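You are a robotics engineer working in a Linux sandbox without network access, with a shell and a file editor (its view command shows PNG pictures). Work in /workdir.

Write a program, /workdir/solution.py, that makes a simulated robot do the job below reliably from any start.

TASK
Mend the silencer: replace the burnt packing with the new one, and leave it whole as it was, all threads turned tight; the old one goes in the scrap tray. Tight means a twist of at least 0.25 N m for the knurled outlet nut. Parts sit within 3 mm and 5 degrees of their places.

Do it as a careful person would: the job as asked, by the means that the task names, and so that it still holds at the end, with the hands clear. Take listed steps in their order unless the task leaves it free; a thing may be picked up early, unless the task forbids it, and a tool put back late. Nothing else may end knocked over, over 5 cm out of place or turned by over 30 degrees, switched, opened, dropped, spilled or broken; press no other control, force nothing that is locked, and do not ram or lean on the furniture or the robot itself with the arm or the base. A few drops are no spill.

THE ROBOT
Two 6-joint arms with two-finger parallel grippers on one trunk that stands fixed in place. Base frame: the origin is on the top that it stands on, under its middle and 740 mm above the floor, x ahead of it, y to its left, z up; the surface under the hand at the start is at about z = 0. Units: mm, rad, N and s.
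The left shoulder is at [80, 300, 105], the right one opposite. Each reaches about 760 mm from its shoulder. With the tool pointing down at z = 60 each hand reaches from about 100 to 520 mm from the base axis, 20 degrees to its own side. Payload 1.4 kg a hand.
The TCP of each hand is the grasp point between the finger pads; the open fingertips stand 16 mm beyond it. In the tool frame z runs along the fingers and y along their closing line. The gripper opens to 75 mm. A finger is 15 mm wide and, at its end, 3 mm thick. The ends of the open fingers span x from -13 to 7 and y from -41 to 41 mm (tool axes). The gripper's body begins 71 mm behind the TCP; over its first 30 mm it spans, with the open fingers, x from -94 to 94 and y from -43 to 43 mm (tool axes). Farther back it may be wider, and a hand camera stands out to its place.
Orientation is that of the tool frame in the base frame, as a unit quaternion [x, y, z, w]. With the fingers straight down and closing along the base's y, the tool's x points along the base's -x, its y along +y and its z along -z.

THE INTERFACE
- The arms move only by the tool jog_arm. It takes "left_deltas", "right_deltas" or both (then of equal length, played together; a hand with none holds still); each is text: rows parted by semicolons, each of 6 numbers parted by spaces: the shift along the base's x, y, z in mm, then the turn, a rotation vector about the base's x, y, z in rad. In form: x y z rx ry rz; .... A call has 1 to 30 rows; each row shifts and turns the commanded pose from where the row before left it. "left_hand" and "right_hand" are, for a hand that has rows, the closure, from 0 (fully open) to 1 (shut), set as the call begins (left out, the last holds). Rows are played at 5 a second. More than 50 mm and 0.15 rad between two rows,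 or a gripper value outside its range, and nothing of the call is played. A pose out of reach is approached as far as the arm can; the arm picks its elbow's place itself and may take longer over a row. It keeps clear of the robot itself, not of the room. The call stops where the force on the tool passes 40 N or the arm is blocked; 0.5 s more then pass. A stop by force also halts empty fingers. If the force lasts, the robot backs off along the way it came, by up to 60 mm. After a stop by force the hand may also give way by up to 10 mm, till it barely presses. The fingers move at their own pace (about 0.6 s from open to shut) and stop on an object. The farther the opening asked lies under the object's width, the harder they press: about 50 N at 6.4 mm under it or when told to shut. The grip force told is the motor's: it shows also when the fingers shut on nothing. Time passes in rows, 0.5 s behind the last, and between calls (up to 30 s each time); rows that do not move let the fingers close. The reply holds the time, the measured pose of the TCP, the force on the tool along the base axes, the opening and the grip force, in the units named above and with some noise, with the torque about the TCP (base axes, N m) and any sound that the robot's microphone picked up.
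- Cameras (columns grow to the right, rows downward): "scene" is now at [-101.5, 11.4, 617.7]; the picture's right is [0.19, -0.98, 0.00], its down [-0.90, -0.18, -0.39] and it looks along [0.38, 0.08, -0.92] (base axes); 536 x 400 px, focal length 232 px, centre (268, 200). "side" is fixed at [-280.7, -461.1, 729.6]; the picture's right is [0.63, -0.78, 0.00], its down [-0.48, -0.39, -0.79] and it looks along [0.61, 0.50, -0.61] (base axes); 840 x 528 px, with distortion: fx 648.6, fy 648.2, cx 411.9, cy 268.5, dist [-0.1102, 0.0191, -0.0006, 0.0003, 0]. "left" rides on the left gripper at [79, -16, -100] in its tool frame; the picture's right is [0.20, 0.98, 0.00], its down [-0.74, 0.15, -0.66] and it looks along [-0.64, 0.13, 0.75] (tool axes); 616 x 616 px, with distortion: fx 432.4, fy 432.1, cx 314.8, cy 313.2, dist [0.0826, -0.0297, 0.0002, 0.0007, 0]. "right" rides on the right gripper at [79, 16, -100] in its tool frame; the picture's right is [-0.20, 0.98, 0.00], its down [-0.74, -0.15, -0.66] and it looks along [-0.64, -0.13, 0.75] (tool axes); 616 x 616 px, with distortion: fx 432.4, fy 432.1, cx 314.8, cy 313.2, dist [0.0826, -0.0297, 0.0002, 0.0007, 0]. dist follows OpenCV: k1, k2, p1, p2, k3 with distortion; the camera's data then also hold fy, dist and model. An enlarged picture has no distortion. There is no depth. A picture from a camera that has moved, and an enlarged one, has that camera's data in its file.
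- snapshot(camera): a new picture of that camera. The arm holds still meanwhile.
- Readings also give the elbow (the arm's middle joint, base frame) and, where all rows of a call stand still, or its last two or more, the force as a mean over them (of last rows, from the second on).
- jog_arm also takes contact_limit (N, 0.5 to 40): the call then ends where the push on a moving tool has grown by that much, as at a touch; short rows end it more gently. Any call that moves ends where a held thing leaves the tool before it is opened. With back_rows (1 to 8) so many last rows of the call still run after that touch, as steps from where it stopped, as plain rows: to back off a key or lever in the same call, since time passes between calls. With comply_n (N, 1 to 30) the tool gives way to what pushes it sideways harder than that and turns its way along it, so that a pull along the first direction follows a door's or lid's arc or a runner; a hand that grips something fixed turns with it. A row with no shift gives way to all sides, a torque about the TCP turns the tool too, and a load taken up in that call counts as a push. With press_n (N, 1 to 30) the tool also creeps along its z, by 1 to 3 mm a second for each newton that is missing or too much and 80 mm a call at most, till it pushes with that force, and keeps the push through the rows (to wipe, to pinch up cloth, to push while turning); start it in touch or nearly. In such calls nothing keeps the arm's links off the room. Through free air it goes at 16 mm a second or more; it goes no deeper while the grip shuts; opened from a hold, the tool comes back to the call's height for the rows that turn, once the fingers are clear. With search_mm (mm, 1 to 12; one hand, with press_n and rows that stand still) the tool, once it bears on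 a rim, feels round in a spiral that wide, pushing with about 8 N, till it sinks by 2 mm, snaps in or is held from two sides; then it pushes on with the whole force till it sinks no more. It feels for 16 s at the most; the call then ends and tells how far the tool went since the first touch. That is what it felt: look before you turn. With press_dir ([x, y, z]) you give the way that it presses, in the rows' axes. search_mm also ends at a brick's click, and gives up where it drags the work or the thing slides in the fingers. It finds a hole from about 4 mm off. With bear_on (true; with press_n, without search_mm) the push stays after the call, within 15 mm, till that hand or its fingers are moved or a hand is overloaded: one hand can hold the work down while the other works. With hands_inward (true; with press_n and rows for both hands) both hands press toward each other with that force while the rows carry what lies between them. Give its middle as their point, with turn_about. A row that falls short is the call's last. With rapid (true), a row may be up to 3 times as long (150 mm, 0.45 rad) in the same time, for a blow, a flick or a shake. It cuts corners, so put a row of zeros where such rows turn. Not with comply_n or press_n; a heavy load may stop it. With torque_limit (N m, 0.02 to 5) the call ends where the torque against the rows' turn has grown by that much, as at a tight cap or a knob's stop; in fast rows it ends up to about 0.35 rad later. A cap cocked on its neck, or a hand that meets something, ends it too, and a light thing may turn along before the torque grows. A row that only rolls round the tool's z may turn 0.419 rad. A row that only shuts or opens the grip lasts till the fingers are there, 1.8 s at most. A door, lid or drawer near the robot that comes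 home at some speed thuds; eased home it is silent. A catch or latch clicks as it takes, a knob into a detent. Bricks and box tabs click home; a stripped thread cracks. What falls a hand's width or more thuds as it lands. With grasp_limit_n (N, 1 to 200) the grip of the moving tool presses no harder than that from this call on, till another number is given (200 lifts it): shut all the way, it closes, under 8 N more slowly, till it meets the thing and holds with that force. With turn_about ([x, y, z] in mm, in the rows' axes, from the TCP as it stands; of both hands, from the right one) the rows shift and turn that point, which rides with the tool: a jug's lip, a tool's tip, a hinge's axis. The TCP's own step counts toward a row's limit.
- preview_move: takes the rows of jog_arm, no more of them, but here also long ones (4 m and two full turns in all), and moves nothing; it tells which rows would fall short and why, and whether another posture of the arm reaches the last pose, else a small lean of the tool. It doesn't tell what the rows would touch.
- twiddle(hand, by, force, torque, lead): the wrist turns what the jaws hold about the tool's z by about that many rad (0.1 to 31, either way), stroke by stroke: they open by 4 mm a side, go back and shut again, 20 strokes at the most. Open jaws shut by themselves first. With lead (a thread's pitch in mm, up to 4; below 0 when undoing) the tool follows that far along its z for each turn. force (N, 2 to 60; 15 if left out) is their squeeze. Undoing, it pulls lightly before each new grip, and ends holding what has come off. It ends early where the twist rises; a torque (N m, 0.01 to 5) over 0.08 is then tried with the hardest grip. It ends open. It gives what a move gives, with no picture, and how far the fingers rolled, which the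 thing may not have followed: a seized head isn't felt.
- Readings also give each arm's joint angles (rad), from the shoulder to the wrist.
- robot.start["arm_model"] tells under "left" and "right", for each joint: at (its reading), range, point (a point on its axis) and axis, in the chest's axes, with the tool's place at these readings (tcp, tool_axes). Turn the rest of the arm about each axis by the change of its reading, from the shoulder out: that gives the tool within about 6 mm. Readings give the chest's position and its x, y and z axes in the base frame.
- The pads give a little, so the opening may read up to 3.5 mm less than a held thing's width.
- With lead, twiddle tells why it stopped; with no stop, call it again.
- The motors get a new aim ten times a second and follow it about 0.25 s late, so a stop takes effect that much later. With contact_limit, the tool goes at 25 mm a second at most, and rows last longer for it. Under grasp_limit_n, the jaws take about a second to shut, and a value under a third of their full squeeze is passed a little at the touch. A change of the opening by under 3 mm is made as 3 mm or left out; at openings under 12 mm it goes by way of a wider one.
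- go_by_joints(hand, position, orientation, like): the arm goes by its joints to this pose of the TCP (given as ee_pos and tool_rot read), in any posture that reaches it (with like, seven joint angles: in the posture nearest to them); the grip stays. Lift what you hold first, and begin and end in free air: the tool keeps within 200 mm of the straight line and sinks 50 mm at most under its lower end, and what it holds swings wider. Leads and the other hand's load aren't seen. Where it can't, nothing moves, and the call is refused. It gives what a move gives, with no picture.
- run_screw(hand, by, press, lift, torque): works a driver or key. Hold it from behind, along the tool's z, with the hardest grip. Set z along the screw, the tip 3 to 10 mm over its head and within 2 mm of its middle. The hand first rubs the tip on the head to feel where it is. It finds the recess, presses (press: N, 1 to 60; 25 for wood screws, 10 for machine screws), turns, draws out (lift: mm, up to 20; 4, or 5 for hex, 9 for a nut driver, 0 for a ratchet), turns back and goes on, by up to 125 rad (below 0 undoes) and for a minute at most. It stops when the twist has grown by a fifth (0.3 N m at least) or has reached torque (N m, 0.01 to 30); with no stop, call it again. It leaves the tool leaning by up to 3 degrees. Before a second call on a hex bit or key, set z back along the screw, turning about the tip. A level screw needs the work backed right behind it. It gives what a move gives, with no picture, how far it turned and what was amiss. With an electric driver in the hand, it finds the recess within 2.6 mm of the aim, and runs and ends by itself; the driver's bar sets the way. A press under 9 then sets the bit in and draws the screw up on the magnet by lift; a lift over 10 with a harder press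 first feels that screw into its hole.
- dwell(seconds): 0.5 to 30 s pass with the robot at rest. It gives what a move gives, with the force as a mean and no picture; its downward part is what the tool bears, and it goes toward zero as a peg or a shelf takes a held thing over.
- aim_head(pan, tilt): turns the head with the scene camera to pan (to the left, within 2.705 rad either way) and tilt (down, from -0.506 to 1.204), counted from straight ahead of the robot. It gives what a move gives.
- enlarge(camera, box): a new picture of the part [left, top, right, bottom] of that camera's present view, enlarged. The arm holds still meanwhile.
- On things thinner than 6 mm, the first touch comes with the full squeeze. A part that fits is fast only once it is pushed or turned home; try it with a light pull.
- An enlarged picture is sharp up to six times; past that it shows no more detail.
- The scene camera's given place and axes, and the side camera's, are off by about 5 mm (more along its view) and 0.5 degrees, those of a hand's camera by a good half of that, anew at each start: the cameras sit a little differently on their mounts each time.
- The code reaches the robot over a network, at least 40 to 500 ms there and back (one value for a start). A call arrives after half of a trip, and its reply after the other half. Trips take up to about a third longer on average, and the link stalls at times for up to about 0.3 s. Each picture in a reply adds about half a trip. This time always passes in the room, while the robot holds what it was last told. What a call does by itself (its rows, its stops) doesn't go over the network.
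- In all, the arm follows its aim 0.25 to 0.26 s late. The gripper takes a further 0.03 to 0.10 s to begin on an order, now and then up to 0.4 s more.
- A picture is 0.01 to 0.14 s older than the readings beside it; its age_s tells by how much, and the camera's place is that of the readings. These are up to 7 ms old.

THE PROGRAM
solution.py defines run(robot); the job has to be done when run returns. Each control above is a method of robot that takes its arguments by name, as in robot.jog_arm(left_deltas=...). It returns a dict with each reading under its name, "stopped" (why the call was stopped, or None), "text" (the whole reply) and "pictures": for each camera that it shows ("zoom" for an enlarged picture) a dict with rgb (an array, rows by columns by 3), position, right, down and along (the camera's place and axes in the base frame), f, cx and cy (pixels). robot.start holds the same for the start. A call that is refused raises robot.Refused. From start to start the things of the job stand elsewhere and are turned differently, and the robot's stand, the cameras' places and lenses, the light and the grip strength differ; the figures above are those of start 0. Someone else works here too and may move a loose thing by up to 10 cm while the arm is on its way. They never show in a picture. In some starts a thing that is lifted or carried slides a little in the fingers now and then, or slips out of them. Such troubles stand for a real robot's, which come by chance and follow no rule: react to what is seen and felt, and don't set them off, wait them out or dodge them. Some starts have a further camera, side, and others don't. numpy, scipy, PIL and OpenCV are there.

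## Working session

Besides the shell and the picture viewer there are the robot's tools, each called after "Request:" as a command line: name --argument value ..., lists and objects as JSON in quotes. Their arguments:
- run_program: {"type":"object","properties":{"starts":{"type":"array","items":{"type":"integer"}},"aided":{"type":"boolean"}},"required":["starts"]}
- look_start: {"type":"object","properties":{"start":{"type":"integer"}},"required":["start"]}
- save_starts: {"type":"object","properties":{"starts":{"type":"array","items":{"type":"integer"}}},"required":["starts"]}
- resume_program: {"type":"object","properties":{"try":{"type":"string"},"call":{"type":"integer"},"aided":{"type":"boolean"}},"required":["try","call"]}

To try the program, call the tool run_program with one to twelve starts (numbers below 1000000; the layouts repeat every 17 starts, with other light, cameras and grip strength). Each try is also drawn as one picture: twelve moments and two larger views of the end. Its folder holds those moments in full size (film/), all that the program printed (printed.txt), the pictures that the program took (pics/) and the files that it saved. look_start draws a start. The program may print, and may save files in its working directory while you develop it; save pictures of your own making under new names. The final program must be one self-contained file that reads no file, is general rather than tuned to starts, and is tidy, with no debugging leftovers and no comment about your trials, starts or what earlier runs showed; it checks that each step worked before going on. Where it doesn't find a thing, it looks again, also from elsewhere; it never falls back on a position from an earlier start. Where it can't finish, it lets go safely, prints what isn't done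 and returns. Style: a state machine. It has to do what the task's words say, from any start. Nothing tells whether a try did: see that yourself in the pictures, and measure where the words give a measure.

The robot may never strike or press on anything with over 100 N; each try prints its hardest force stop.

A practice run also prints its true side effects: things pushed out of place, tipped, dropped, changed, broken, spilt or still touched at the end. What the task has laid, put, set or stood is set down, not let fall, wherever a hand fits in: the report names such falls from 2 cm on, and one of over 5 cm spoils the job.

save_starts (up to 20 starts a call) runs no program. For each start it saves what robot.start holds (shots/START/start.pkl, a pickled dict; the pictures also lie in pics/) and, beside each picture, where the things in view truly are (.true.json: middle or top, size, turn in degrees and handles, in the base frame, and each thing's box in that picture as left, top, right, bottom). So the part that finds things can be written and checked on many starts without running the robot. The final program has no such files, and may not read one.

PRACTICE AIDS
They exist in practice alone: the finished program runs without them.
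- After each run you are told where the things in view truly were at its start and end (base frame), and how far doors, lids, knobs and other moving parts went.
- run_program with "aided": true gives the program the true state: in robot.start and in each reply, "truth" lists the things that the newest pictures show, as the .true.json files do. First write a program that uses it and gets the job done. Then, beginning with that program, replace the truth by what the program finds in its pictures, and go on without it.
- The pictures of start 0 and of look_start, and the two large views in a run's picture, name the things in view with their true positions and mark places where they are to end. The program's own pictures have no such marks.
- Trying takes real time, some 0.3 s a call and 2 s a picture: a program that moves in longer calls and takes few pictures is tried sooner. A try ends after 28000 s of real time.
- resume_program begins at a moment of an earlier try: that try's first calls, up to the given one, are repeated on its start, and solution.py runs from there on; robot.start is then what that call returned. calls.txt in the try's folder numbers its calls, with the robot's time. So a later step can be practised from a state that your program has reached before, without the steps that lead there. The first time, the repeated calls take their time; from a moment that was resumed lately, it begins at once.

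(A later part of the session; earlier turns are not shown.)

```bash
cd /workdir; mkdir -p view; python3 -c "
import cv2,numpy as np
for cam,sc,nc in (('side',0.5,4),('scene',0.8,4)):
    ims=[cv2.resize(cv2.imread(f'shots/{s}/pics/000_{cam}.png'),None,fx=sc,fy=sc,interpolation=cv2.INTER_AREA) for s in range(1,17)]
    print({i.shape for i in ims})
    h,w=ims[0].shape[:2]
    ims=[cv2.resize(i,(w,h)) for i in ims]
    cv2.imwrite(f'view/m_{cam}.png',np.vstack([np.hstack(ims[i:i+nc]) for i in range(0,16,nc)]))
"
cat > solution.py <<'E'
def run(robot):
    import numpy as np
    r=robot.aim_head(pan=0.2,tilt=0.8)
    print(r['text'])
    r=robot.jog_arm(left_deltas=';'.join(['-10 25 20 0 0 0']*8))
    print(r['text'], list(r.keys()), list(r['pictures']))
    r=robot.snapshot(camera='scene')
    r=robot.enlarge(camera='side',box=[300,80,560,330])
    print(r['text'], list(r.keys()), list(r['pictures']))
    r=robot.enlarge(camera='side',box=[310,90,440,200])
    r=robot.enlarge(camera='side',box=[410,120,545,245])
    r=robot.enlarge(camera='side',box=[310,170,430,290])
    r=robot.enlarge(camera='side',box=[400,210,510,330])
    r=robot.enlarge(camera='side',box=[335,285,455,415])
    r=robot.enlarge(camera='side',box=[470,385,545,455])
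    r=robot.enlarge(camera='scene',box=[170,50,350,230])
    print(r['text'])
E
```

```text
{(264, 420, 3)}
{(320, 429, 3)}
```

Request:
run_program --starts '[0]'

```text
start 0: the program ran to its end; ended at 4 s after 11 calls; force stops 0; side effects: none; picture: runs/002_start0/film.png
truly, at the start (base frame, mm): new packing middle [254.0, -203.0, 25.0], turned -119.0 degrees; silencer can middle [240.0, 0.0, 59.0], turned -90.0 degrees; silencer end cap middle [240.0, 0.0, 106.0], turned -90.0 degrees; knurled outlet nut middle [240.0, 0.0, 124.0], turned -90.0 degrees; scrap tray top [250.0, 260.0, 4.0], turned -90.0 degrees; leaflet middle [506.0, 165.0, 133.0], turned -99.0 degrees; scrap tray middle [250.0, 260.0, 18.0], turned -90.0 degrees; anti-seize tin middle [660.0, -580.0, 35.0], turned -67.0 degrees; spray can middle [660.0, 600.0, 105.0], turned -114.0 degrees
truly, at the end (base frame, mm): new packing middle [254.0, -203.0, 25.0], turned -119.0 degrees; silencer can middle [240.0, 0.0, 59.0], turned -90.0 degrees; silencer end cap middle [240.0, 0.0, 106.0], turned -90.0 degrees; knurled outlet nut middle [240.0, 0.0, 124.0], turned -90.0 degrees; scrap tray top [250.0, 260.0, 4.0], turned -90.0 degrees; scrap tray middle [250.0, 260.0, 18.0], turned -90.0 degrees; leaflet middle [506.0, 165.0, 133.0], turned -99.0 degrees; spray can middle [660.0, 600.0, 105.0], turned -114.0 degrees; anti-seize tin middle [660.0, -580.0, 35.0], turned -67.0 degrees
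clock: 1.4
left_ee_pos: [397.9, 296.3, 113.0]
left_tool_rot: [0.001, 1.0, -0.003, -0.009]
left_contact_force: [0.0, -0.3, -0.1]
left_torque: [0.03, -0.01, -0.01]
left_width: 75.0
left_gripper_force: 0.0
left_joint angles: [0.007, 0.447, 0.0, 1.326, 1.386, 1.564, 0.005]
left_elbow: [194.0, 299.1, 343.0]
right_ee_pos: [398.2, -296.7, 119.8]
right_tool_rot: [0.0, 1.0, 0.002, -0.014]
right_contact_force: [-0.3, -0.9, 0.0]
right_torque: [-0.01, -0.03, -0.01]
right_width: 75.0
right_gripper_force: 0.1
right_joint angles: [0.007, 0.461, 0.0, 1.283, 1.428, 1.567, 0.007]
right_elbow: [196.8, -298.8, 341.9]
chest position: [0.1, -0.2, 105.0]
chest axes: [[1.0, 0.0, 0.0], [0.0, 1.0, 0.0], [0.0, 0.0, 1.0]]
head pan, tilt: [0.201, 0.798]
clock: 2.6
left_ee_pos: [375.0, 354.6, 156.0]
left_tool_rot: [0.0, 1.0, -0.003, -0.008]
left_contact_force: [2.7, 0.3, 1.0]
left_torque: [-0.01, -0.04, 0.03]
left_width: 75.0
left_gripper_force: 0.0
left_joint angles: [-0.154, 0.386, 0.0, 1.243, 1.531, 1.567, -0.154]
left_elbow: [178.1, 318.0, 350.0]
left hand out of reach, approached as far as the arm can: row 3 (row 3: joint 4 at its end (1 is at the shoulder); short by 24.0 mm and 0.0 rad)
right_ee_pos: [398.2, -296.5, 119.8]
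right_tool_rot: [0.0, 1.0, 0.002, -0.014]
right_contact_force: [-0.2, -0.1, -0.1]
right_torque: [0.01, -0.01, -0.02]
right_width: 75.0
right_gripper_force: 0.1
right_joint angles: [0.007, 0.461, 0.0, 1.283, 1.428, 1.567, 0.007]
right_elbow: [196.8, -298.8, 341.9]
left joints allow a turn about the tool's z of: [1.92, -2.269]
chest position: [0.1, -0.2, 105.0]
chest axes: [[1.0, 0.0, 0.0], [0.0, 1.0, 0.0], [0.0, 0.0, 1.0]]
head pan, tilt: [0.201, 0.798] ['stopped', 'text', 'clock', 'left_ee_pos', 'left_tool_rot', 'left_contact_force', 'left_torque', 'left_width', 'left_gripper_force', 'left_joint angles', 'left_elbow', 'left hand out of reach, approached as far as the arm can', 'right_ee_pos', 'right_tool_rot', 'right_contact_force', 'right_torque', 'right_width', 'right_gripper_force', 'right_joint angles', 'right_elbow', "left joints allow a turn about the tool's z of", 'chest position', 'chest axes', 'head pan, tilt', 'pictures'] []
2.08 times; it has an f, cx and cy of its own ['stopped', 'text', '2.08 times; it has an f, cx and cy of its own', 'pictures'] ['zoom']
2.22 times; it has an f, cx and cy of its own
```

View /workdir/view/m_side.png

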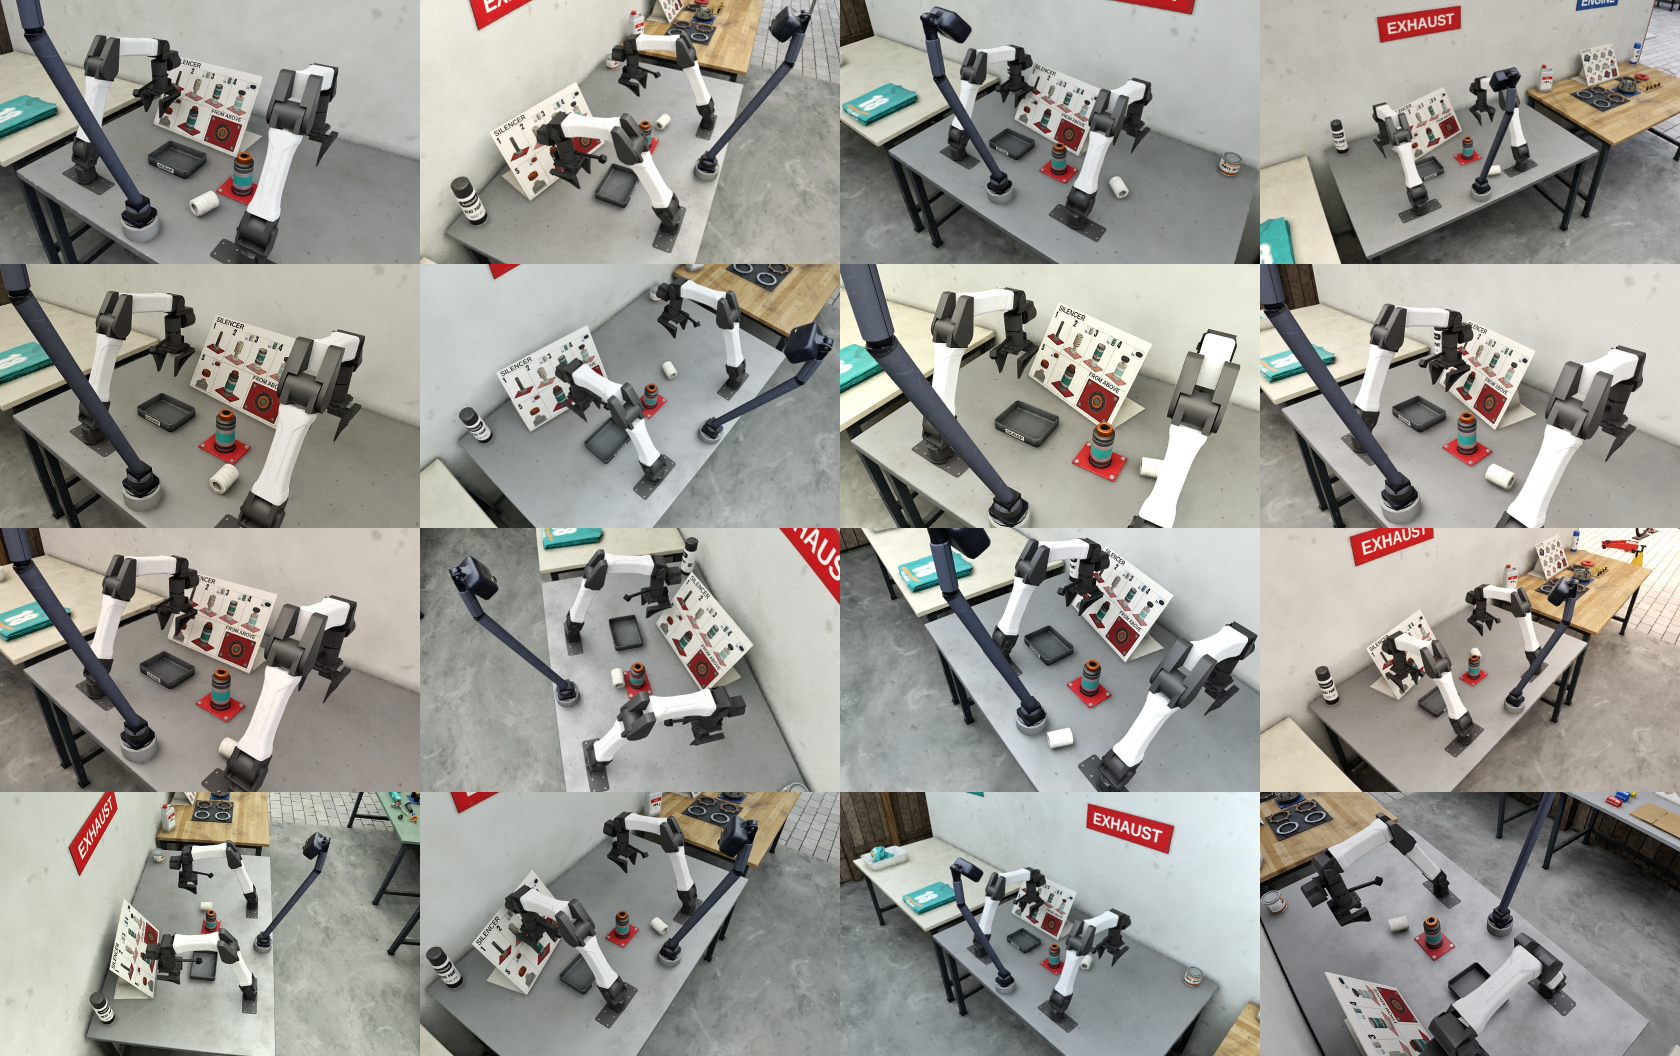

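```bash
cd /workdir; ls -R runs | head -60; cat runs/002_start0/calls.txt; python3 -c "
import cv2,numpy as np,glob
for f in sorted(glob.glob('runs/002_start0/pics/*.png')): print(f,cv2.imread(f).shape)
"
```

```text
runs:
002_start0

runs/002_start0:
calls.txt
film
film.png
pics
printed.txt
solution.py

runs/002_start0/film:
00_0s.png
01_0s.png
02_0s.png
03_3s.png
04_3s.png
05_3s.png
06_3s.png
07_3s.png
08_3s.png
09_4s.png
10_4s.png
11_4s.png

runs/002_start0/pics:
000_left.json
000_left.png
000_right.json
000_right.png
000_scene.json
000_scene.png
000_side.json
000_side.png
003_scene.json
003_scene.png
004_zoom.json
004_zoom.png
005_zoom.json
005_zoom.png
006_zoom.json
006_zoom.png
007_zoom.json
007_zoom.png
008_zoom.json
008_zoom.png
009_zoom.json
009_zoom.png
010_zoom.json
010_zoom.png
011_zoom.json
011_zoom.png
1 1.4 s aim_head
2 2.6 s jog_arm
3 2.7 s snapshot
4 3.0 s enlarge
5 3.2 s enlarge
6 3.4 s enlarge
7 3.6 s enlarge
8 3.7 s enlarge
9 3.9 s enlarge
10 4.1 s enlarge
11 4.3 s enlarge
runs/002_start0/pics/000_left.png (616, 616, 3)
runs/002_start0/pics/000_right.png (616, 616, 3)
runs/002_start0/pics/000_scene.png (400, 536, 3)
runs/002_start0/pics/000_side.png (528, 840, 3)
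runs/002_start0/pics/003_scene.png (400, 536, 3)
runs/002_start0/pics/004_zoom.png (526, 840, 3)
runs/002_start0/pics/005_zoom.png (526, 840, 3)
runs/002_start0/pics/006_zoom.png (526, 840, 3)
runs/002_start0/pics/007_zoom.png (526, 840, 3)
runs/002_start0/pics/008_zoom.png (526, 840, 3)
runs/002_start0/pics/009_zoom.png (526, 840, 3)
runs/002_start0/pics/010_zoom.png (526, 840, 3)
runs/002_start0/pics/011_zoom.png (400, 536, 3)
```

```bash
cd /workdir; cat > mont.py <<'E'
import sys,cv2,numpy as np
def mont(files,out,nc=3,w=None,label=True):
    ims=[cv2.imread(f) if isinstance(f,str) else f for f in files]
    w=w or ims[0].shape[1]
    ims=[cv2.resize(i,(w,int(i.shape[0]*w/i.shape[1])),interpolation=cv2.INTER_AREA) for i in ims]
    h=max(i.shape[0] for i in ims)
    ims=[np.pad(i,((0,h-i.shape[0]),(0,0),(0,0))) for i in ims]
    if label:
        for i,f in zip(ims,files):
            if isinstance(f,str): cv2.putText(i,f.split('/')[-1][:-4],(4,14),0,0.5,(0,255,255),1)
    while len(ims)%nc: ims.append(np.zeros_like(ims[0]))
    cv2.imwrite(out,np.vstack([np.hstack(ims[i:i+nc]) for i in range(0,len(ims),nc)]))
if __name__=='__main__':
    mont(sys.argv[4:],sys.argv[1],int(sys.argv[2]),int(sys.argv[3]))
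E
python3 mont.py view/a.png 2 840 runs/002_start0/pics/00[5-9]_zoom.png runs/002_start0/pics/010_zoom.png
```

```text
(no output)
```

View /workdir/view/a.png

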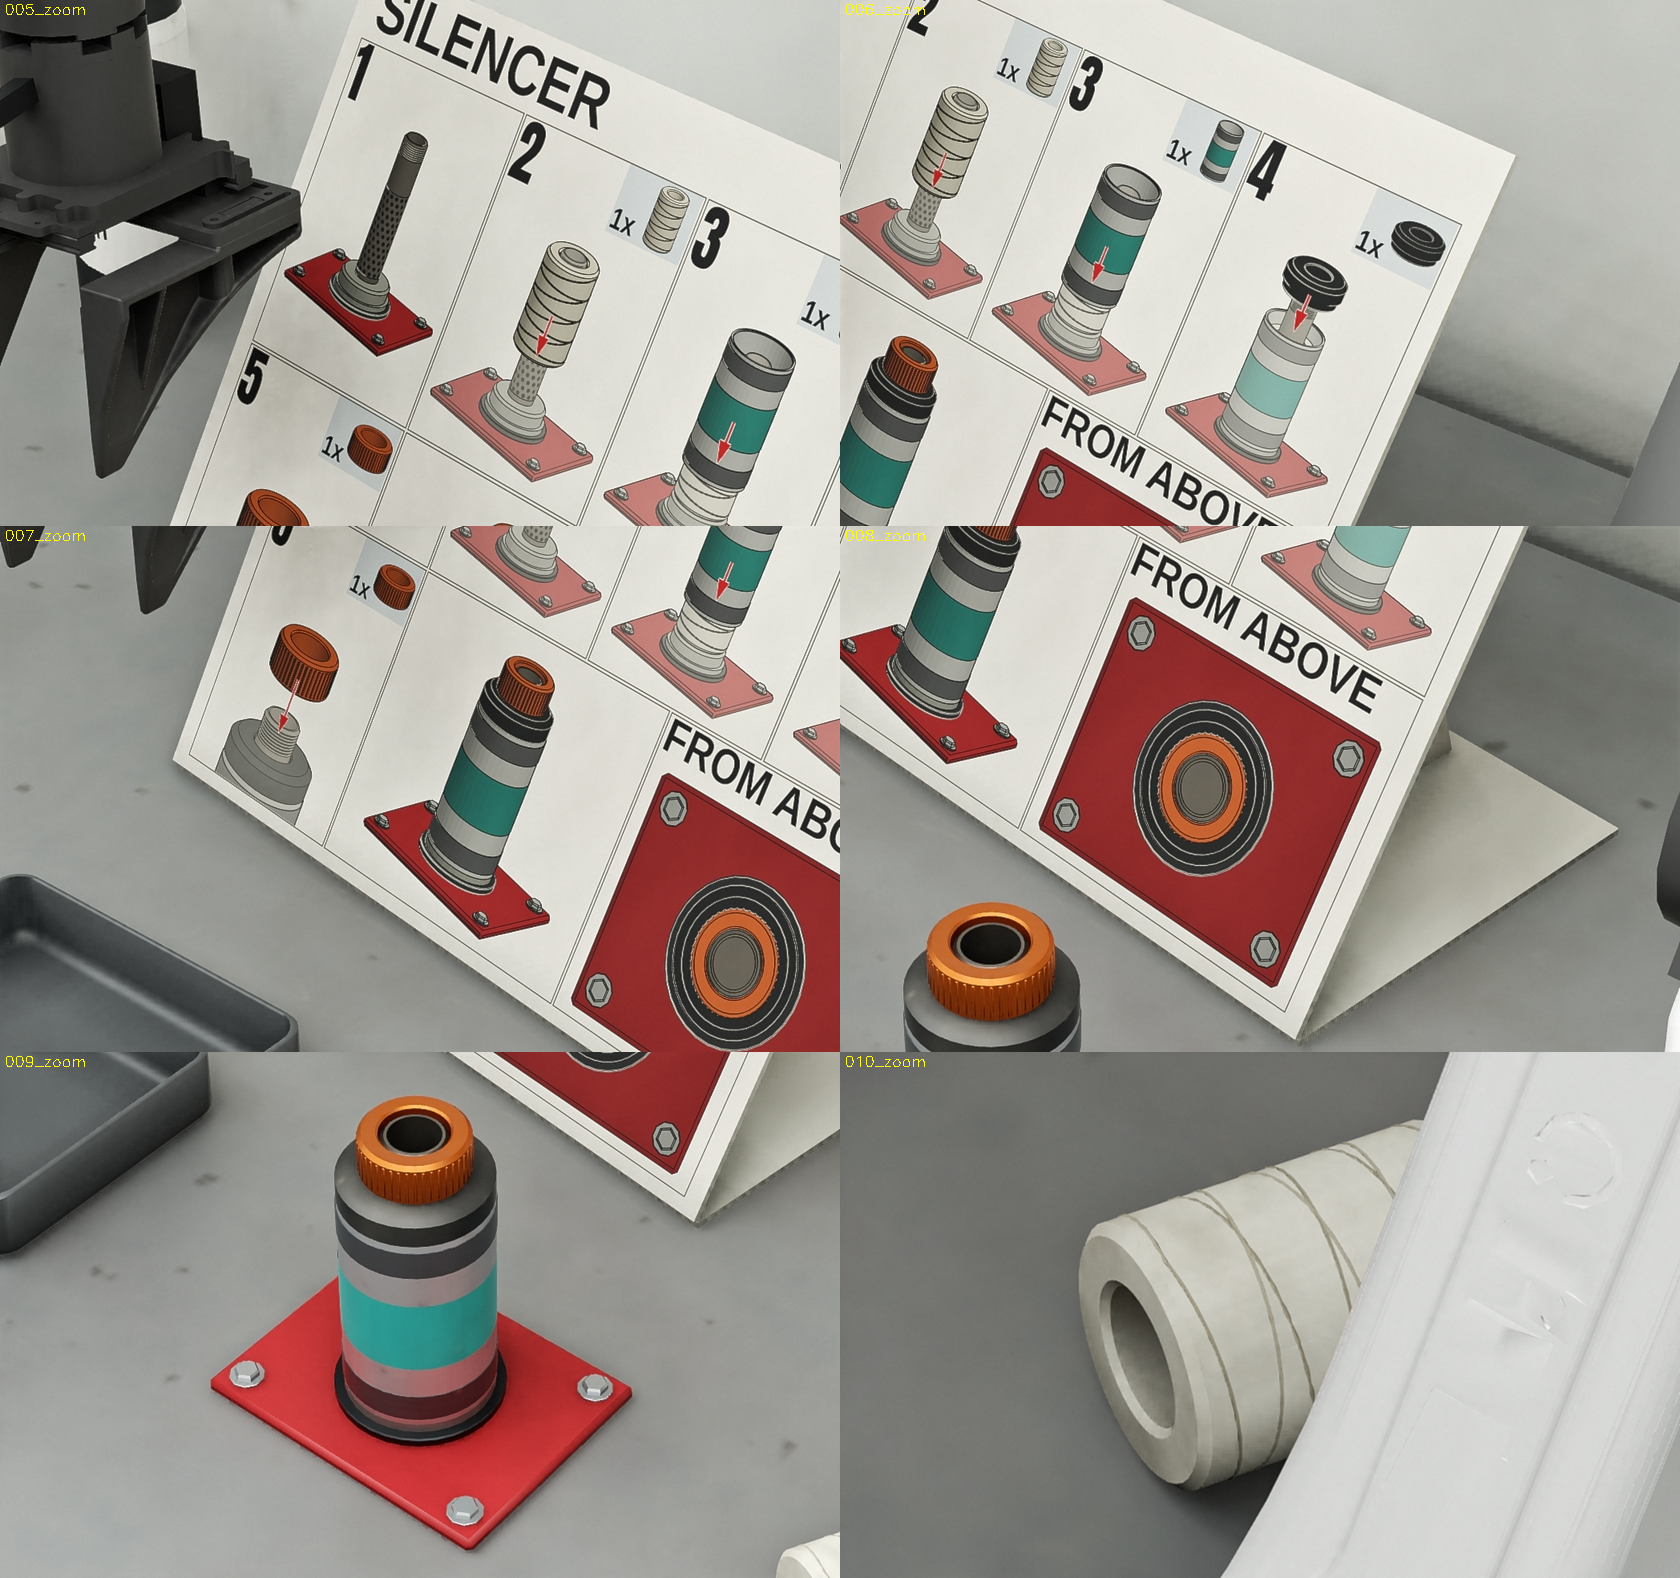

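```bash
cd /workdir; mkdir -p dev; cat > dev/kin.py <<'E'
import numpy as np
from scipy.spatial.transform import Rotation as Rot
def rotv(v): return Rot.from_rotvec(v).as_matrix()
def logr(R): return Rot.from_matrix(R).as_rotvec()
def tool_rot(az,tilt,roll=0.0):
    return rotv([0,0,az])@rotv([0,-tilt,0])@np.diag([-1.,1,-1])@rotv([0,0,roll])
class Chain:
    def __init__(s,m,chest):
        idx=[0,1,3,4,5,6]; s.idx=idx
        s.q0=np.array(m['at'])[idx]; s.lim=np.array(m['range'])[idx]
        s.p=np.array(m['point'])[idx]+chest; s.a=np.array(m['axis'])[idx]; s.a/=np.linalg.norm(s.a,axis=1)[:,None]
        s.tcp=np.array(m['tcp'])+chest; s.R=Rot.from_matrix(np.array(m['tool_axes']).T).as_matrix()
    def fk(s,q,full=False):
        R=np.eye(3);t=np.zeros(3);P=[];A=[]
        for i in range(6):
            P.append(R@s.p[i]+t);A.append(R@s.a[i])
            Ri=rotv(s.a[i]*(q[i]-s.q0[i])); t=t+R@(s.p[i]-Ri@s.p[i]);R=R@Ri
        p=R@s.tcp+t
        if full: return p,R@s.R,np.array(P),np.array(A)
        return p,R@s.R
    def ik(s,p,R,q=None):
        q=(s.q0 if q is None else q).copy()
        for _ in range(60):
            pp,RR,P,A=s.fk(q,True)
            e=np.r_[(p-pp)/200,logr(R@RR.T)]
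            if np.linalg.norm(e)<1e-4: return q
            J=np.vstack([np.cross(A,pp-P).T/200,A.T])
            d=np.linalg.solve(J.T@J+1e-4*np.eye(6),J.T@e); q+=d*min(1,0.4/np.abs(d).max())
        return None
    def margin(s,q): return -9 if q is None else np.minimum(q-s.lim[:,0],s.lim[:,1]-q).min()
E
python3 -c "
import sys;sys.path.insert(0,'dev')
from kin import *
import pickle
d=pickle.load(open('shots/0/start.pkl','rb'))
c=Chain(d['arm_model']['right'],np.array([0,0,105.]))
print(c.fk(c.q0))
print('max z, tool down; rows radius, cols roll deg')
rolls=[0,30,60,75,90,105,120]
print(rolls)
for r in (150,200,230,269,305,340,350,378,419):
    row=[]
    for ro in rolls:
        best=None
        for z in range(20,200,2):
            q=c.ik(np.array([60+r,-300,z]),tool_rot(0,0,np.radians(ro)))
            if c.margin(q)>0: best=z
        row.append(best)
    print(r,row)
print('z range by tilt')
for r in (200,269,305,340,378,419,461,505):
    row=[]
    for t in (5,10,20,30,45,60,75,90):
        zs=[z for z in range(20,400,5) if c.margin(c.ik(np.array([60+r,-300,z]),tool_rot(0,np.radians(t))))>0]
        row.append((t,min(zs),max(zs)) if zs else None)
    print(r,row)
"

```

```text
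(array([ 398.1, -296.7,  120. ]), array([[-9.99599433e-01, -2.58903862e-04, -2.83002998e-02],
       [-3.40973274e-04,  9.99995751e-01,  2.89516119e-03],
       [ 2.82994300e-02,  2.90365113e-03, -9.99595274e-01]]))
max z, tool down; rows radius, cols roll deg
[0, 30, 60, 75, 90, 105, 120]
150 [168, 168, 164, 160, 154, 150, 144]
200 [178, 178, 176, 174, 172, 168, 166]
230 [180, 180, 178, 178, 178, 176, 174]
269 [176, 176, 178, 178, 180, 180, 178]
305 [166, 168, 172, 174, 176, 178, 178]
340 [152, 154, 160, 164, 168, 172, 174]
350 [146, 150, 156, 160, 164, 168, 172]
378 [128, 132, 142, 148, 154, 158, 162]
419 [92, 98, 112, 120, 130, 138, 144]
z range by tilt
200 [(5, 20, 195), (10, 20, 210), (20, 20, 250), (30, 20, 290), (45, 20, 360), (60, 35, 395), (75, 130, 395), (90, 220, 395)]
269 [(5, 20, 195), (10, 20, 215), (20, 20, 260), (30, 20, 305), (45, 20, 375), (60, 20, 395), (75, 85, 395), (90, 150, 395)]
305 [(5, 20, 190), (10, 20, 210), (20, 20, 255), (30, 20, 305), (45, 20, 375), (60, 20, 395), (75, 60, 395), (90, 135, 395)]
340 [(5, 20, 175), (10, 20, 200), (20, 20, 250), (30, 20, 300), (45, 20, 375), (60, 20, 395), (75, 20, 395), (90, 95, 395)]
378 [(5, 20, 155), (10, 20, 185), (20, 20, 240), (30, 20, 290), (45, 20, 365), (60, 20, 395), (75, 20, 395), (90, 80, 395)]
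419 [(5, 20, 125), (10, 20, 155), (20, 20, 215), (30, 20, 270), (45, 20, 345), (60, 20, 395), (75, 20, 395), (90, 70, 395)]
461 [(5, 20, 75), (10, 20, 115), (20, 20, 180), (30, 20, 240), (45, 20, 320), (60, 20, 395), (75, 20, 395), (90, 50, 395)]
505 [None, (10, 20, 30), (20, 20, 125), (30, 20, 195), (45, 20, 285), (60, 20, 365), (75, 20, 395), (90, 20, 395)]
```

```bash
cd /workdir; cat > dev/base.py <<'E'
import pickle, cv2
LOG=[]
class Arm:
    def __init__(s,robot,side):
        s.robot=robot;s.side=side
        st=robot.start
        model=st.get('arm_model')
        s.chain=Chain(model[side],np.array([0,0,105.])) if model else None
        s.base=np.array([60,300. if side=='left' else -300.,0])
        s.read(st); s.cp,s.cR=s.p.copy(),s.R.copy()
    def read(s,r):
        s.r=r
        s.p=np.array(r[s.side+'_ee_pos'],float); s.R=Rot.from_quat(r[s.side+'_tool_rot']).as_matrix()
        s.q=np.array(r[s.side+'_joint angles'])[[0,1,3,4,5,6]]
        s.F=np.array(r[s.side+'_contact_force']); s.T=np.array(r[s.side+'_torque']); s.w=r[s.side+'_width']; s.gf=r[s.side+'_gripper_force']
    def jog(s,rows,grip=None,**kw):
        a={s.side+'_deltas':';'.join(' '.join('%.4f'%v for v in r) for r in rows)}
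        if grip is not None: a[s.side+'_hand']=grip
        r=s.robot.jog_arm(**a,**kw); s.read(r)
        for row in rows:
            s.cp=s.cp+np.array(row[:3]); s.cR=rotv(row[3:])@s.cR
        s.extra=[l for l in r['text'].split('\n') if not l.startswith(('clock','left_','right_','chest','head','truth')) and 'joints allow' not in l]
        if s.extra: print('   !',s.extra)
        return r
    def move(s,p,R,step=35,turn=0.12,**kw):
        d=np.array(p)-s.cp; w=logr(R@s.cR.T)
        n=int(max(1,np.ceil(np.linalg.norm(d)/step),np.ceil(np.linalg.norm(w)/turn)))
        rows=[np.r_[d,w]/n]*n
        while rows:
            r=s.jog(rows[:30],**kw); rows=rows[30:]
        return r
    def az(s,p): return np.arctan2(p[1]-s.base[1],p[0]-s.base[0])
    def show(s,t=''):
        print(t,s.side[0],'t%.1f'%s.r['clock'],'p',s.p,'dp',np.round(s.p-s.cp,1),'dR',np.round(np.degrees(logr(s.R@s.cR.T)),1),'F',s.F,'T',s.T,'w',s.w,s.gf)
def truth(r):
    t=r['truth']
    return {o['name']:o for o in (t['things'] if isinstance(t,dict) else t) if 'centre' in o}
def snap(robot,cam,tag='',arm=None):
    r=robot.snapshot(camera=cam)
    LOG.append((tag,cam,r['pictures'][cam],None if arm is None else {k:v for k,v in arm.r.items() if k!='pictures'},r.get('truth')))
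    return r
def zoom(robot,cam,box,tag='',arm=None):
    r=robot.enlarge(camera=cam,box=[int(b) for b in box])
    LOG.append((tag,cam+'_zoom',r['pictures']['zoom'],None if arm is None else {k:v for k,v in arm.r.items() if k!='pictures'},r.get('truth')))
    return r
def dump(robot):
    pickle.dump((LOG,{k:v for k,v in robot.start.items()}),open('log.pkl','wb'))
def look_pose(arm,target,az,elev,dist):
    """tool pose so that the hand camera looks at target"""
    sg=1 if arm.side=='right' else -1
    tilt=np.radians(50)-elev
    R=tool_rot(az+sg*0.2,tilt)
    along=R@np.array([-0.64,-0.13*sg,0.75]);along/=np.linalg.norm(along)
    cam=target-along*dist
    return cam-R@np.array([79,16*sg,-100]),R
E
cat > dev/e1.py <<'E'
def run(robot):
    print(robot.start['truth'] if 0 else '')
    T=truth(robot.start); c=np.array(T['silencer can']['centre']); c[2]=0
    for side in ('right','left'):
        a=Arm(robot,side); az=a.az(c)
        home=a.base+np.array([230,0,230.]); 
        a.move(a.base+[260,0,150],tool_rot(0,0.1)); a.show()
        a.move(home,tool_rot(0,0.4)); a.show()
        a.jog([np.zeros(6)]*2); a.show()
        for daz,el,dist,h in ((0,45,300,60),(0,45,260,60),(0.3,45,270,60),(-0.3,45,270,60),(0,30,280,70),(0.3,30,260,70),(-0.3,30,260,70),(0,15,250,110),(0,5,230,130),(0.25,10,240,120),(-0.25,10,240,120),(0,45,300,60)):
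            p,R=look_pose(a,c+[0,0,h],az+daz,np.radians(el),dist)
            m=a.chain.margin(a.chain.ik(p,R))
            if m<0.02: print('skip',daz,el,dist,m); continue
            a.move(p,R); a.show()
            snap(robot,side,'v',a)
        a.move(home,tool_rot(0,0.4)); a.show()
    dump(robot)
E
cat dev/kin.py dev/base.py dev/e1.py > solution.py
```

```text
(no output)
```

Request:
run_program --starts '[2]' --aided true

```text
start 2: the program ran to its end; ended at 63 s after 56 calls; force stops 0; side effects: none; picture: runs/003_start2/film.png
truly, at the start (base frame, mm): new packing middle [258.0, -215.0, 25.0], turned -13.0 degrees; silencer can middle [290.0, -50.0, 59.0], turned -90.0 degrees; silencer end cap middle [290.0, -50.0, 106.0], turned -90.0 degrees; knurled outlet nut middle [290.0, -50.0, 124.0], turned -90.0 degrees; scrap tray top [300.0, 210.0, 4.0], turned -90.0 degrees; scrap tray middle [300.0, 210.0, 18.0], turned -90.0 degrees; leaflet middle [612.0, 174.0, 133.0], turned -107.0 degrees; spray can middle [710.0, 550.0, 105.0], turned -114.0 degrees
truly, at the end (base frame, mm): new packing middle [258.0, -215.0, 25.0], turned -13.0 degrees; silencer can middle [290.0, -50.0, 59.0], turned -90.0 degrees; silencer end cap middle [290.0, -50.0, 106.0], turned -90.0 degrees; knurled outlet nut middle [290.0, -50.0, 124.0], turned -90.0 degrees; scrap tray top [300.0, 210.0, 4.0], turned -90.0 degrees; scrap tray middle [300.0, 210.0, 18.0], turned -90.0 degrees; leaflet middle [612.0, 174.0, 133.0], turned -107.0 degrees
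-0.2] F [0.4 1.1 1. ] T [-0.05  0.03  0.  ] w 75.0 0.0
 r t23.3 p [ 243.1 -150.3  132.1] dp [-0.4  0.4 -1.4] dR [ 0.3 -0.3 -0.1] F [-2.  -2.2 -2. ] T [-0.01  0.06  0.02] w 75.0 0.1
 r t25.5 p [ 201.  -116.   133.3] dp [ 0.1  0.1 -0.2] dR [ 0.3 -0.3 -0.1] F [1.1 0.5 2.5] T [-0.02  0.04  0.05] w 75.0 0.0
 r t27.8 p [ 205.7 -145.   175.8] dp [ 0.  -0.4 -0. ] dR [ 0.2  0.1 -0.1] F [-2.2 -1.5 -3. ] T [ 0.03 -0.07 -0.03] w 75.0 0.1
 r t30.8 p [ 288.7 -301.2  228.6] dp [-1.3 -1.2 -1.4] dR [-0.   0.2  0.2] F [-2.9  0.8 -4.9] T [-0.09 -0.03  0.  ] w 75.0 0.0
 l t32.2 p [318.8 299.5 148.7] dp [-1.2 -0.5 -1.3] dR [-0.1  0.2 -0.1] F [ 3.9 -1.   1.6] T [-0.01  0.04  0.02] w 75.0 0.1
 l t33.6 p [289.9 300.3 228.4] dp [-0.1  0.3 -1.6] dR [ 0.1  0.2 -0.1] F [-0.2 -0.2 -1.9] T [-0.01 -0.05 -0.04] w 75.0 0.1
 l t34.8 p [290.3 300.3 228.9] dp [ 0.3  0.3 -1.1] dR [0.1 0.1 0. ] F [ 0.1  0.8 -0.6] T [ 0.03 -0.01 -0.02] w 75.0 0.0
 l t37.8 p [222.1  58.5 176.6] dp [0.  1.5 0.8] dR [ 0.  -0.3  0.4] F [ 1.6 -2.8  2.4] T [0.   0.02 0.05] w 75.0 0.0
 l t39.4 p [236.8  34.9 149.4] dp [-0.6  2.2  1.4] dR [ 0.2 -0.1  0.3] F [-2.5  4.  -1. ] T [0.06 0.05 0.  ] w 75.0 0.1
 l t41.2 p [210.1  18.3 154.8] dp [ 0.2  0.1 -0.2] dR [ 0.1 -0.  -0.2] F [ 3.  -4.   2.5] T [-0.01  0.06 -0.03] w 75.0 0.1
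 l t43.4 p [262.1  51.7 154.1] dp [-0.3  0.2 -0.9] dR [ 0.3 -0.1  0. ] F [-2.9  2.2 -1.9] T [-0.04 -0.02  0.03] w 75.0 0.1
 l t45.4 p [222.7  67.  140.1] dp [1.4 1.1 0.2] dR [ 0.4 -0.3  0.1] F [ 1.  -1.3  1.6] T [0.05 0.01 0.02] w 75.0 0.1
 l t47.2 p [201.8  30.4 129.7] dp [-1.3  1.7 -0.4] dR [-0.   0.2 -0.2] F [ 0.5  2.7 -0.6] T [ 0.03  0.   -0.05] w 75.0 0.1
 l t49.4 p [262.1  64.9 131. ] dp [-0.6  0.9  0.9] dR [-0.1 -0.1  0.1] F [-2.8  2.1 -2.1] T [-0.02 -0.04  0.06] w 75.0 0.0
 l t51.3 p [230.6  54.7 135.6] dp [-0.   1.5  0. ] dR [0.3 0.1 0.1] F [ 0.5  1.1 -0.7] T [ 0.04  0.02 -0.04] w 75.0 0.0
 l t52.9 p [238.4  39.1 133.3] dp [-1.   0.8  0.2] dR [ 0.3 -0.1 -0.1] F [-0.5  0.   0.4] T [ 0.09 -0.01  0.05] w 75.0 0.0
 l t54.7 p [211.2  30.3 133.5] dp [-1.5  0.7 -0. ] dR [ 0.1 -0.3  0.1] F [-1.9  4.6 -3.4] T [-0.07  0.   -0.06] w 75.0 0.1
 l t56.9 p [259.4  57.3 134.2] dp [-1.   0.4  0.7] dR [-0.2 -0.3  0.1] F [ 2.6 -3.   2.3] T [0.1  0.04 0.04] w 75.0 0.0
 l t59.3 p [220.2  58.8 176.3] dp [-1.9  1.8  0.5] dR [-0.3 -0.1 -0.1] F [-2.3  3.5 -3.5] T [-0.05 -0.05 -0.03] w 75.0 0.0
 l t62.7 p [288.6 301.3 228.8] dp [-1.4  1.3 -1.2] dR [ 0.4  0.4 -0.3] F [-1.5 -1.  -3.8] T [ 0.07 -0.05  0.09] w 75.0 0.0
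```

```bash
cd /workdir; ls runs/003_start2; head -20 runs/003_start2/printed.txt; python3 mont.py view/a.png 4 420 $(ls runs/003_start2/pics/*_right.png | tail -12)
```

```text
calls.txt
film
film.png
log.pkl
pics
printed.txt
solution.py

 r t1.3 p [ 319.8 -300.4  149.9] dp [-0.2 -0.4 -0.1] dR [0.1 0.2 0.1] F [ 4.  -0.8  2.2] T [-0.02  0.05 -0.01] w 75.0 0.0
 r t2.7 p [ 291.  -300.6  229. ] dp [ 1.  -0.6 -1. ] dR [-0.2  0.1 -0.2] F [-0.3 -0.3 -1. ] T [ 0.02 -0.04  0.  ] w 75.0 0.0
 r t3.9 p [ 290.6 -300.6  228.9] dp [ 0.6 -0.6 -1.1] dR [-0.1  0.1 -0.2] F [-1.  -0.8 -0.9] T [0.02 0.   0.  ] w 75.0 0.1
 r t6.4 p [ 205.9 -146.2  176.2] dp [ 0.2 -1.6  0.4] dR [ 0.  -0.1 -0.2] F [-1.3  0.  -0.6] T [-0.03  0.   -0.03] w 75.0 0.1
 r t8.0 p [ 224.3 -123.9  149.1] dp [-0.5 -0.7  1.1] dR [ 0.2 -0.3  0. ] F [-0.1 -1.4  1.5] T [-0.04  0.02 -0.01] w 75.0 0.1
 r t9.9 p [ 245.9 -144.6  154.3] dp [-0.4  1.1 -0.7] dR [-0.   0.1 -0.2] F [2.5 3.3 2.4] T [-0.07 -0.01 -0.03] w 75.0 0.1
 r t12.0 p [ 199.9 -104.7  154.8] dp [ 0.  -0.4 -0.2] dR [-0.1  0.1 -0. ] F [1.3 1.1 1. ] T [-0.01  0.03  0.01] w 75.0 0.1
 r t14.0 p [ 203.6 -152.4  140.5] dp [0.1 0.9 0.6] dR [-0.2  0.1 -0.1] F [1.  1.9 2.6] T [-0.07 -0.01 -0.05] w 75.0 0.2
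 r t15.8 p [ 243.3 -159.   129.3] dp [-1.3 -0.9 -0.8] dR [ 0.2  0.1 -0. ] F [-1.   0.8 -0.9] T [-0.02 -0.04 -0.09] w 75.0 0.2
 r t17.9 p [ 191.2 -112.9  129.7] dp [-0.3  0.7 -0.4] dR [ 0.   0.1 -0.1] F [-1.4 -2.6 -1.7] T [0.   0.   0.07] w 75.0 0.0
 r t19.9 p [ 215.3 -141.9  135.7] dp [0.6 0.3 0.1] dR [-0.3 -0.2 -0.3] F [ 0.5  0.6 -0.2] T [ 0.02 -0.03 -0.07] w 75.0 0.0
 r t21.5 p [ 225.7 -129.4  133.6] dp [-0.1 -0.5  0.5] dR [-0.3  0.2 -0.2] F [0.4 1.1 1. ] T [-0.05  0.03  0.  ] w 75.0 0.0
 r t23.3 p [ 243.1 -150.3  132.1] dp [-0.4  0.4 -1.4] dR [ 0.3 -0.3 -0.1] F [-2.  -2.2 -2. ] T [-0.01  0.06  0.02] w 75.0 0.1
 r t25.5 p [ 201.  -116.   133.3] dp [ 0.1  0.1 -0.2] dR [ 0.3 -0.3 -0.1] F [1.1 0.5 2.5] T [-0.02  0.04  0.05] w 75.0 0.0
 r t27.8 p [ 205.7 -145.   175.8] dp [ 0.  -0.4 -0. ] dR [ 0.2  0.1 -0.1] F [-2.2 -1.5 -3. ] T [ 0.03 -0.07 -0.03] w 75.0 0.1
 r t30.8 p [ 288.7 -301.2  228.6] dp [-1.3 -1.2 -1.4] dR [-0.   0.2  0.2] F [-2.9  0.8 -4.9] T [-0.09 -0.03  0.  ] w 75.0 0.0
 l t32.2 p [318.8 299.5 148.7] dp [-1.2 -0.5 -1.3] dR [-0.1  0.2 -0.1] F [ 3.9 -1.   1.6] T [-0.01  0.04  0.02] w 75.0 0.1
 l t33.6 p [289.9 300.3 228.4] dp [-0.1  0.3 -1.6] dR [ 0.1  0.2 -0.1] F [-0.2 -0.2 -1.9] T [-0.01 -0.05 -0.04] w 75.0 0.1
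 l t34.8 p [290.3 300.3 228.9] dp [ 0.3  0.3 -1.1] dR [0.1 0.1 0. ] F [ 0.1  0.8 -0.6] T [ 0.03 -0.01 -0.02] w 75.0 0.0
```

View /workdir/view/a.png

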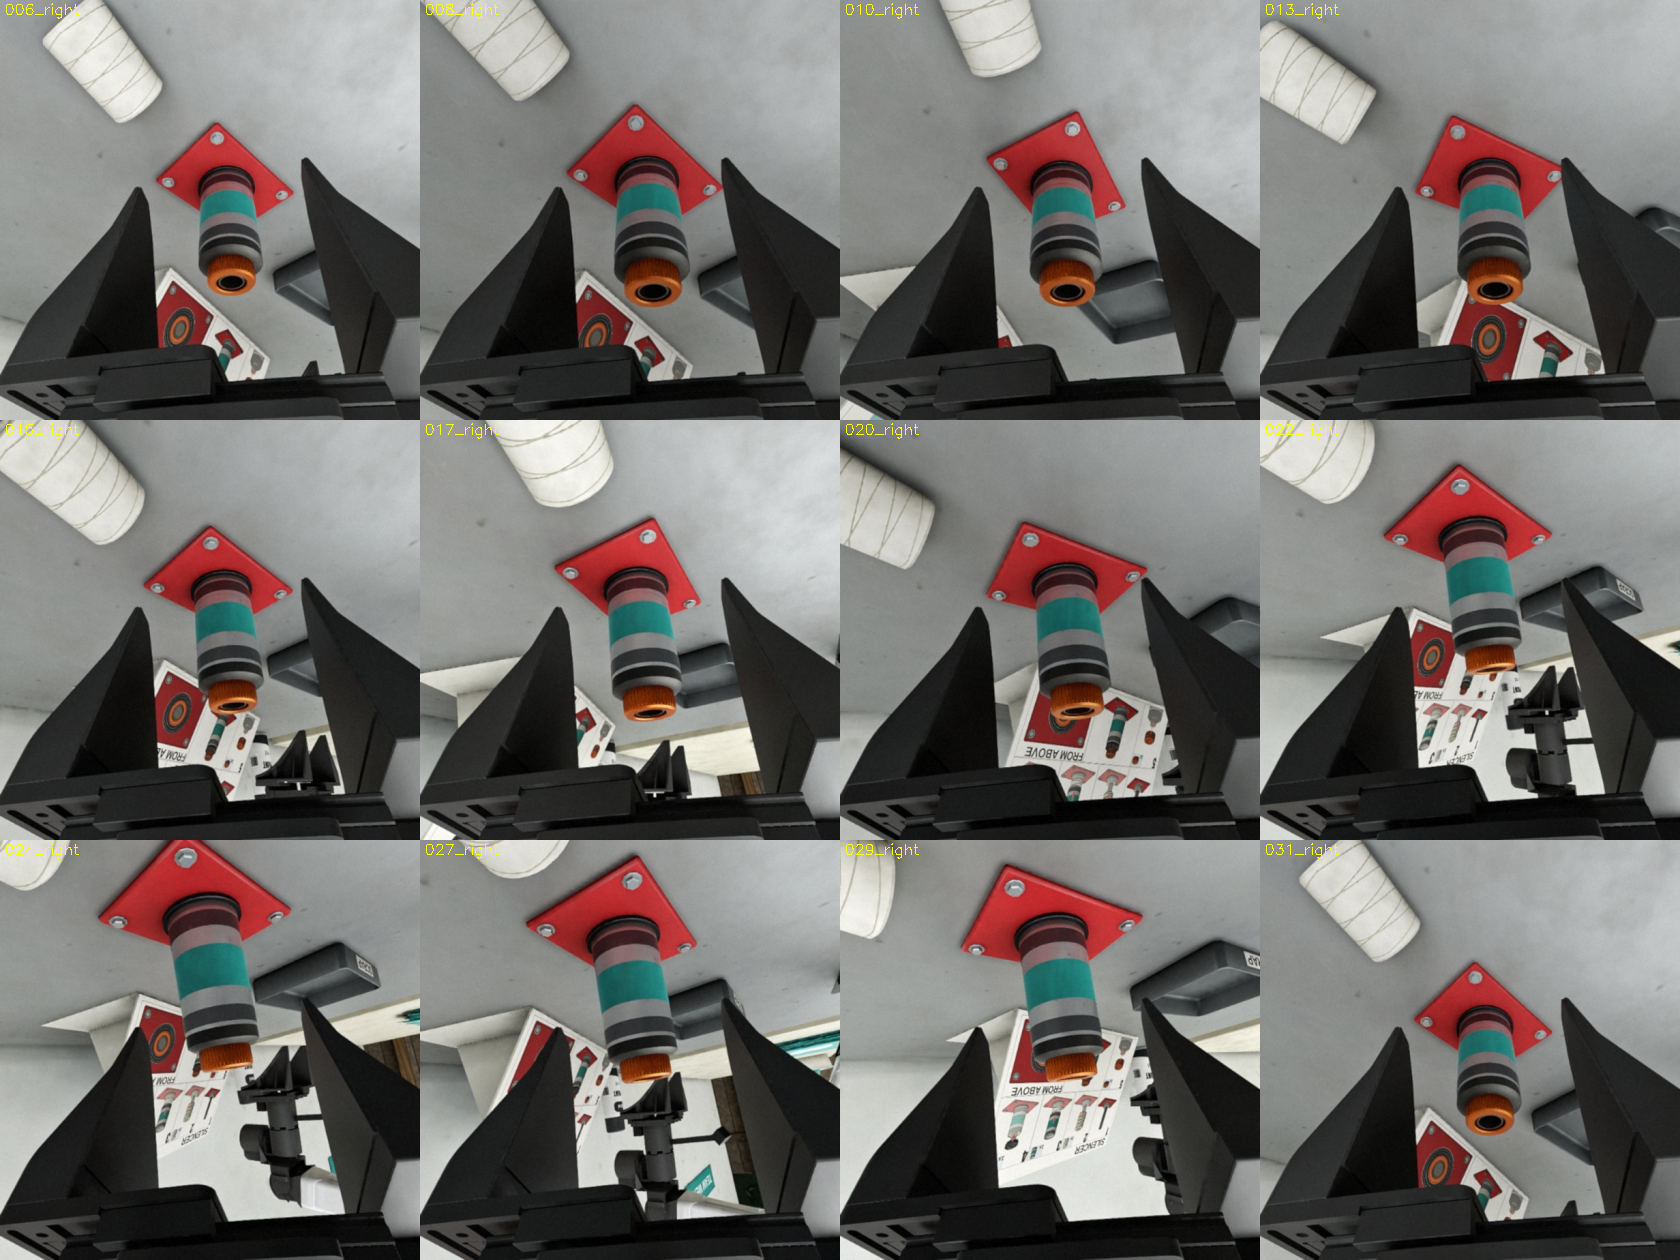

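```bash
cd /workdir; cat > dev/cam.py <<'E'
import cv2
class View:
    def __init__(s,pic):
        s.rgb=np.asarray(pic['rgb']) if 'rgb' in pic else None
        s.t=np.array(pic['position'],float)
        s.R=Rot.from_matrix(np.array([pic['right'],pic['down'],pic['along']],float).T).as_matrix()
        s.f=np.array([pic['f'],pic.get('fy',pic['f'])],float); s.c=np.array([pic['cx'],pic['cy']],float)
        s.dist=np.array(pic.get('dist',np.zeros(5)),float)
    def project(s,P):
        X=(np.asarray(P,float)-s.t)@s.R
        x=X[...,:2]/np.maximum(X[...,2:],1e-3)
        k1,k2,p1,p2,k3=s.dist
        r2=np.minimum((x*x).sum(-1),1.5);a,b=x[...,0],x[...,1]
        g=1+r2*(k1+r2*(k2+r2*k3))
        d=np.stack([a*g+2*p1*a*b+p2*(r2+2*a*a),b*g+p1*(r2+2*b*b)+2*p2*a*b],-1)
        return d*s.f+s.c
    def ray(s,uv):
        uv=np.asarray(uv,float)
        K=np.array([[s.f[0],0,s.c[0]],[0,s.f[1],s.c[1]],[0,0,1]])
        x=cv2.undistortPoints(uv.reshape(-1,1,2),K,s.dist).reshape(uv.shape)
        d=np.concatenate([x,np.ones_like(x[...,:1])],-1)@s.R.T
        return d/np.linalg.norm(d,axis=-1,keepdims=True)
    def on_level(s,uv,z):
        d=s.ray(uv); return s.t+d*((z-s.t[2])/d[...,2:])
E
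cat > dev/imp.py <<'E'
import sys,json,pickle,glob
exec(open('/workdir/dev/kin.py').read()); exec(open('/workdir/dev/cam.py').read())
sys.path.insert(0,'/workdir'); from mont import mont
np.set_printoptions(precision=2,suppress=True,linewidth=170)
def load(f):
    d=json.load(open(f[:-4]+'.json')); d['rgb']=cv2.imread(f)[:,:,::-1].copy(); return View(d)
E
python3 -c "
exec(open('dev/imp.py').read())
v=load('runs/002_start0/pics/009_zoom.png')
for n,uv,z in (('cornerL',(212,1381-1052),5),('cornerF',(470,1543-1052),5),('cornerR',(631,1390-1052),5),('bL',(246,1370-1052),10),('bF',(464,1506-1052),10),('bR',(595,1384-1052),10),('nut',(415,1130-1052),133)):
    print(n,v.on_level(uv,z))
"
python3 -c "
import cv2,glob
f=sorted(glob.glob('runs/003_start2/pics/*_right.png'))
a=cv2.imread(f[2])[130:480,190:470];b=cv2.imread(f[9])[0:350,140:420]
import numpy as np
cv2.imwrite('view/a.png',cv2.resize(np.hstack([a[::-1,::-1],b[::-1,::-1]]),None,fx=2.7,fy=2.7,interpolation=cv2.INTER_CUBIC))
"
```

```text
cornerL [188.05  52.85   5.  ]
cornerF [188.81 -73.21   5.  ]
cornerR [284.44 -73.79   5.  ]
bL [197.04  43.22  10.  ]
bF [197.34 -63.47  10.  ]
bR [274.48 -64.07  10.  ]
nut [236.45 -10.16 133.  ]
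```

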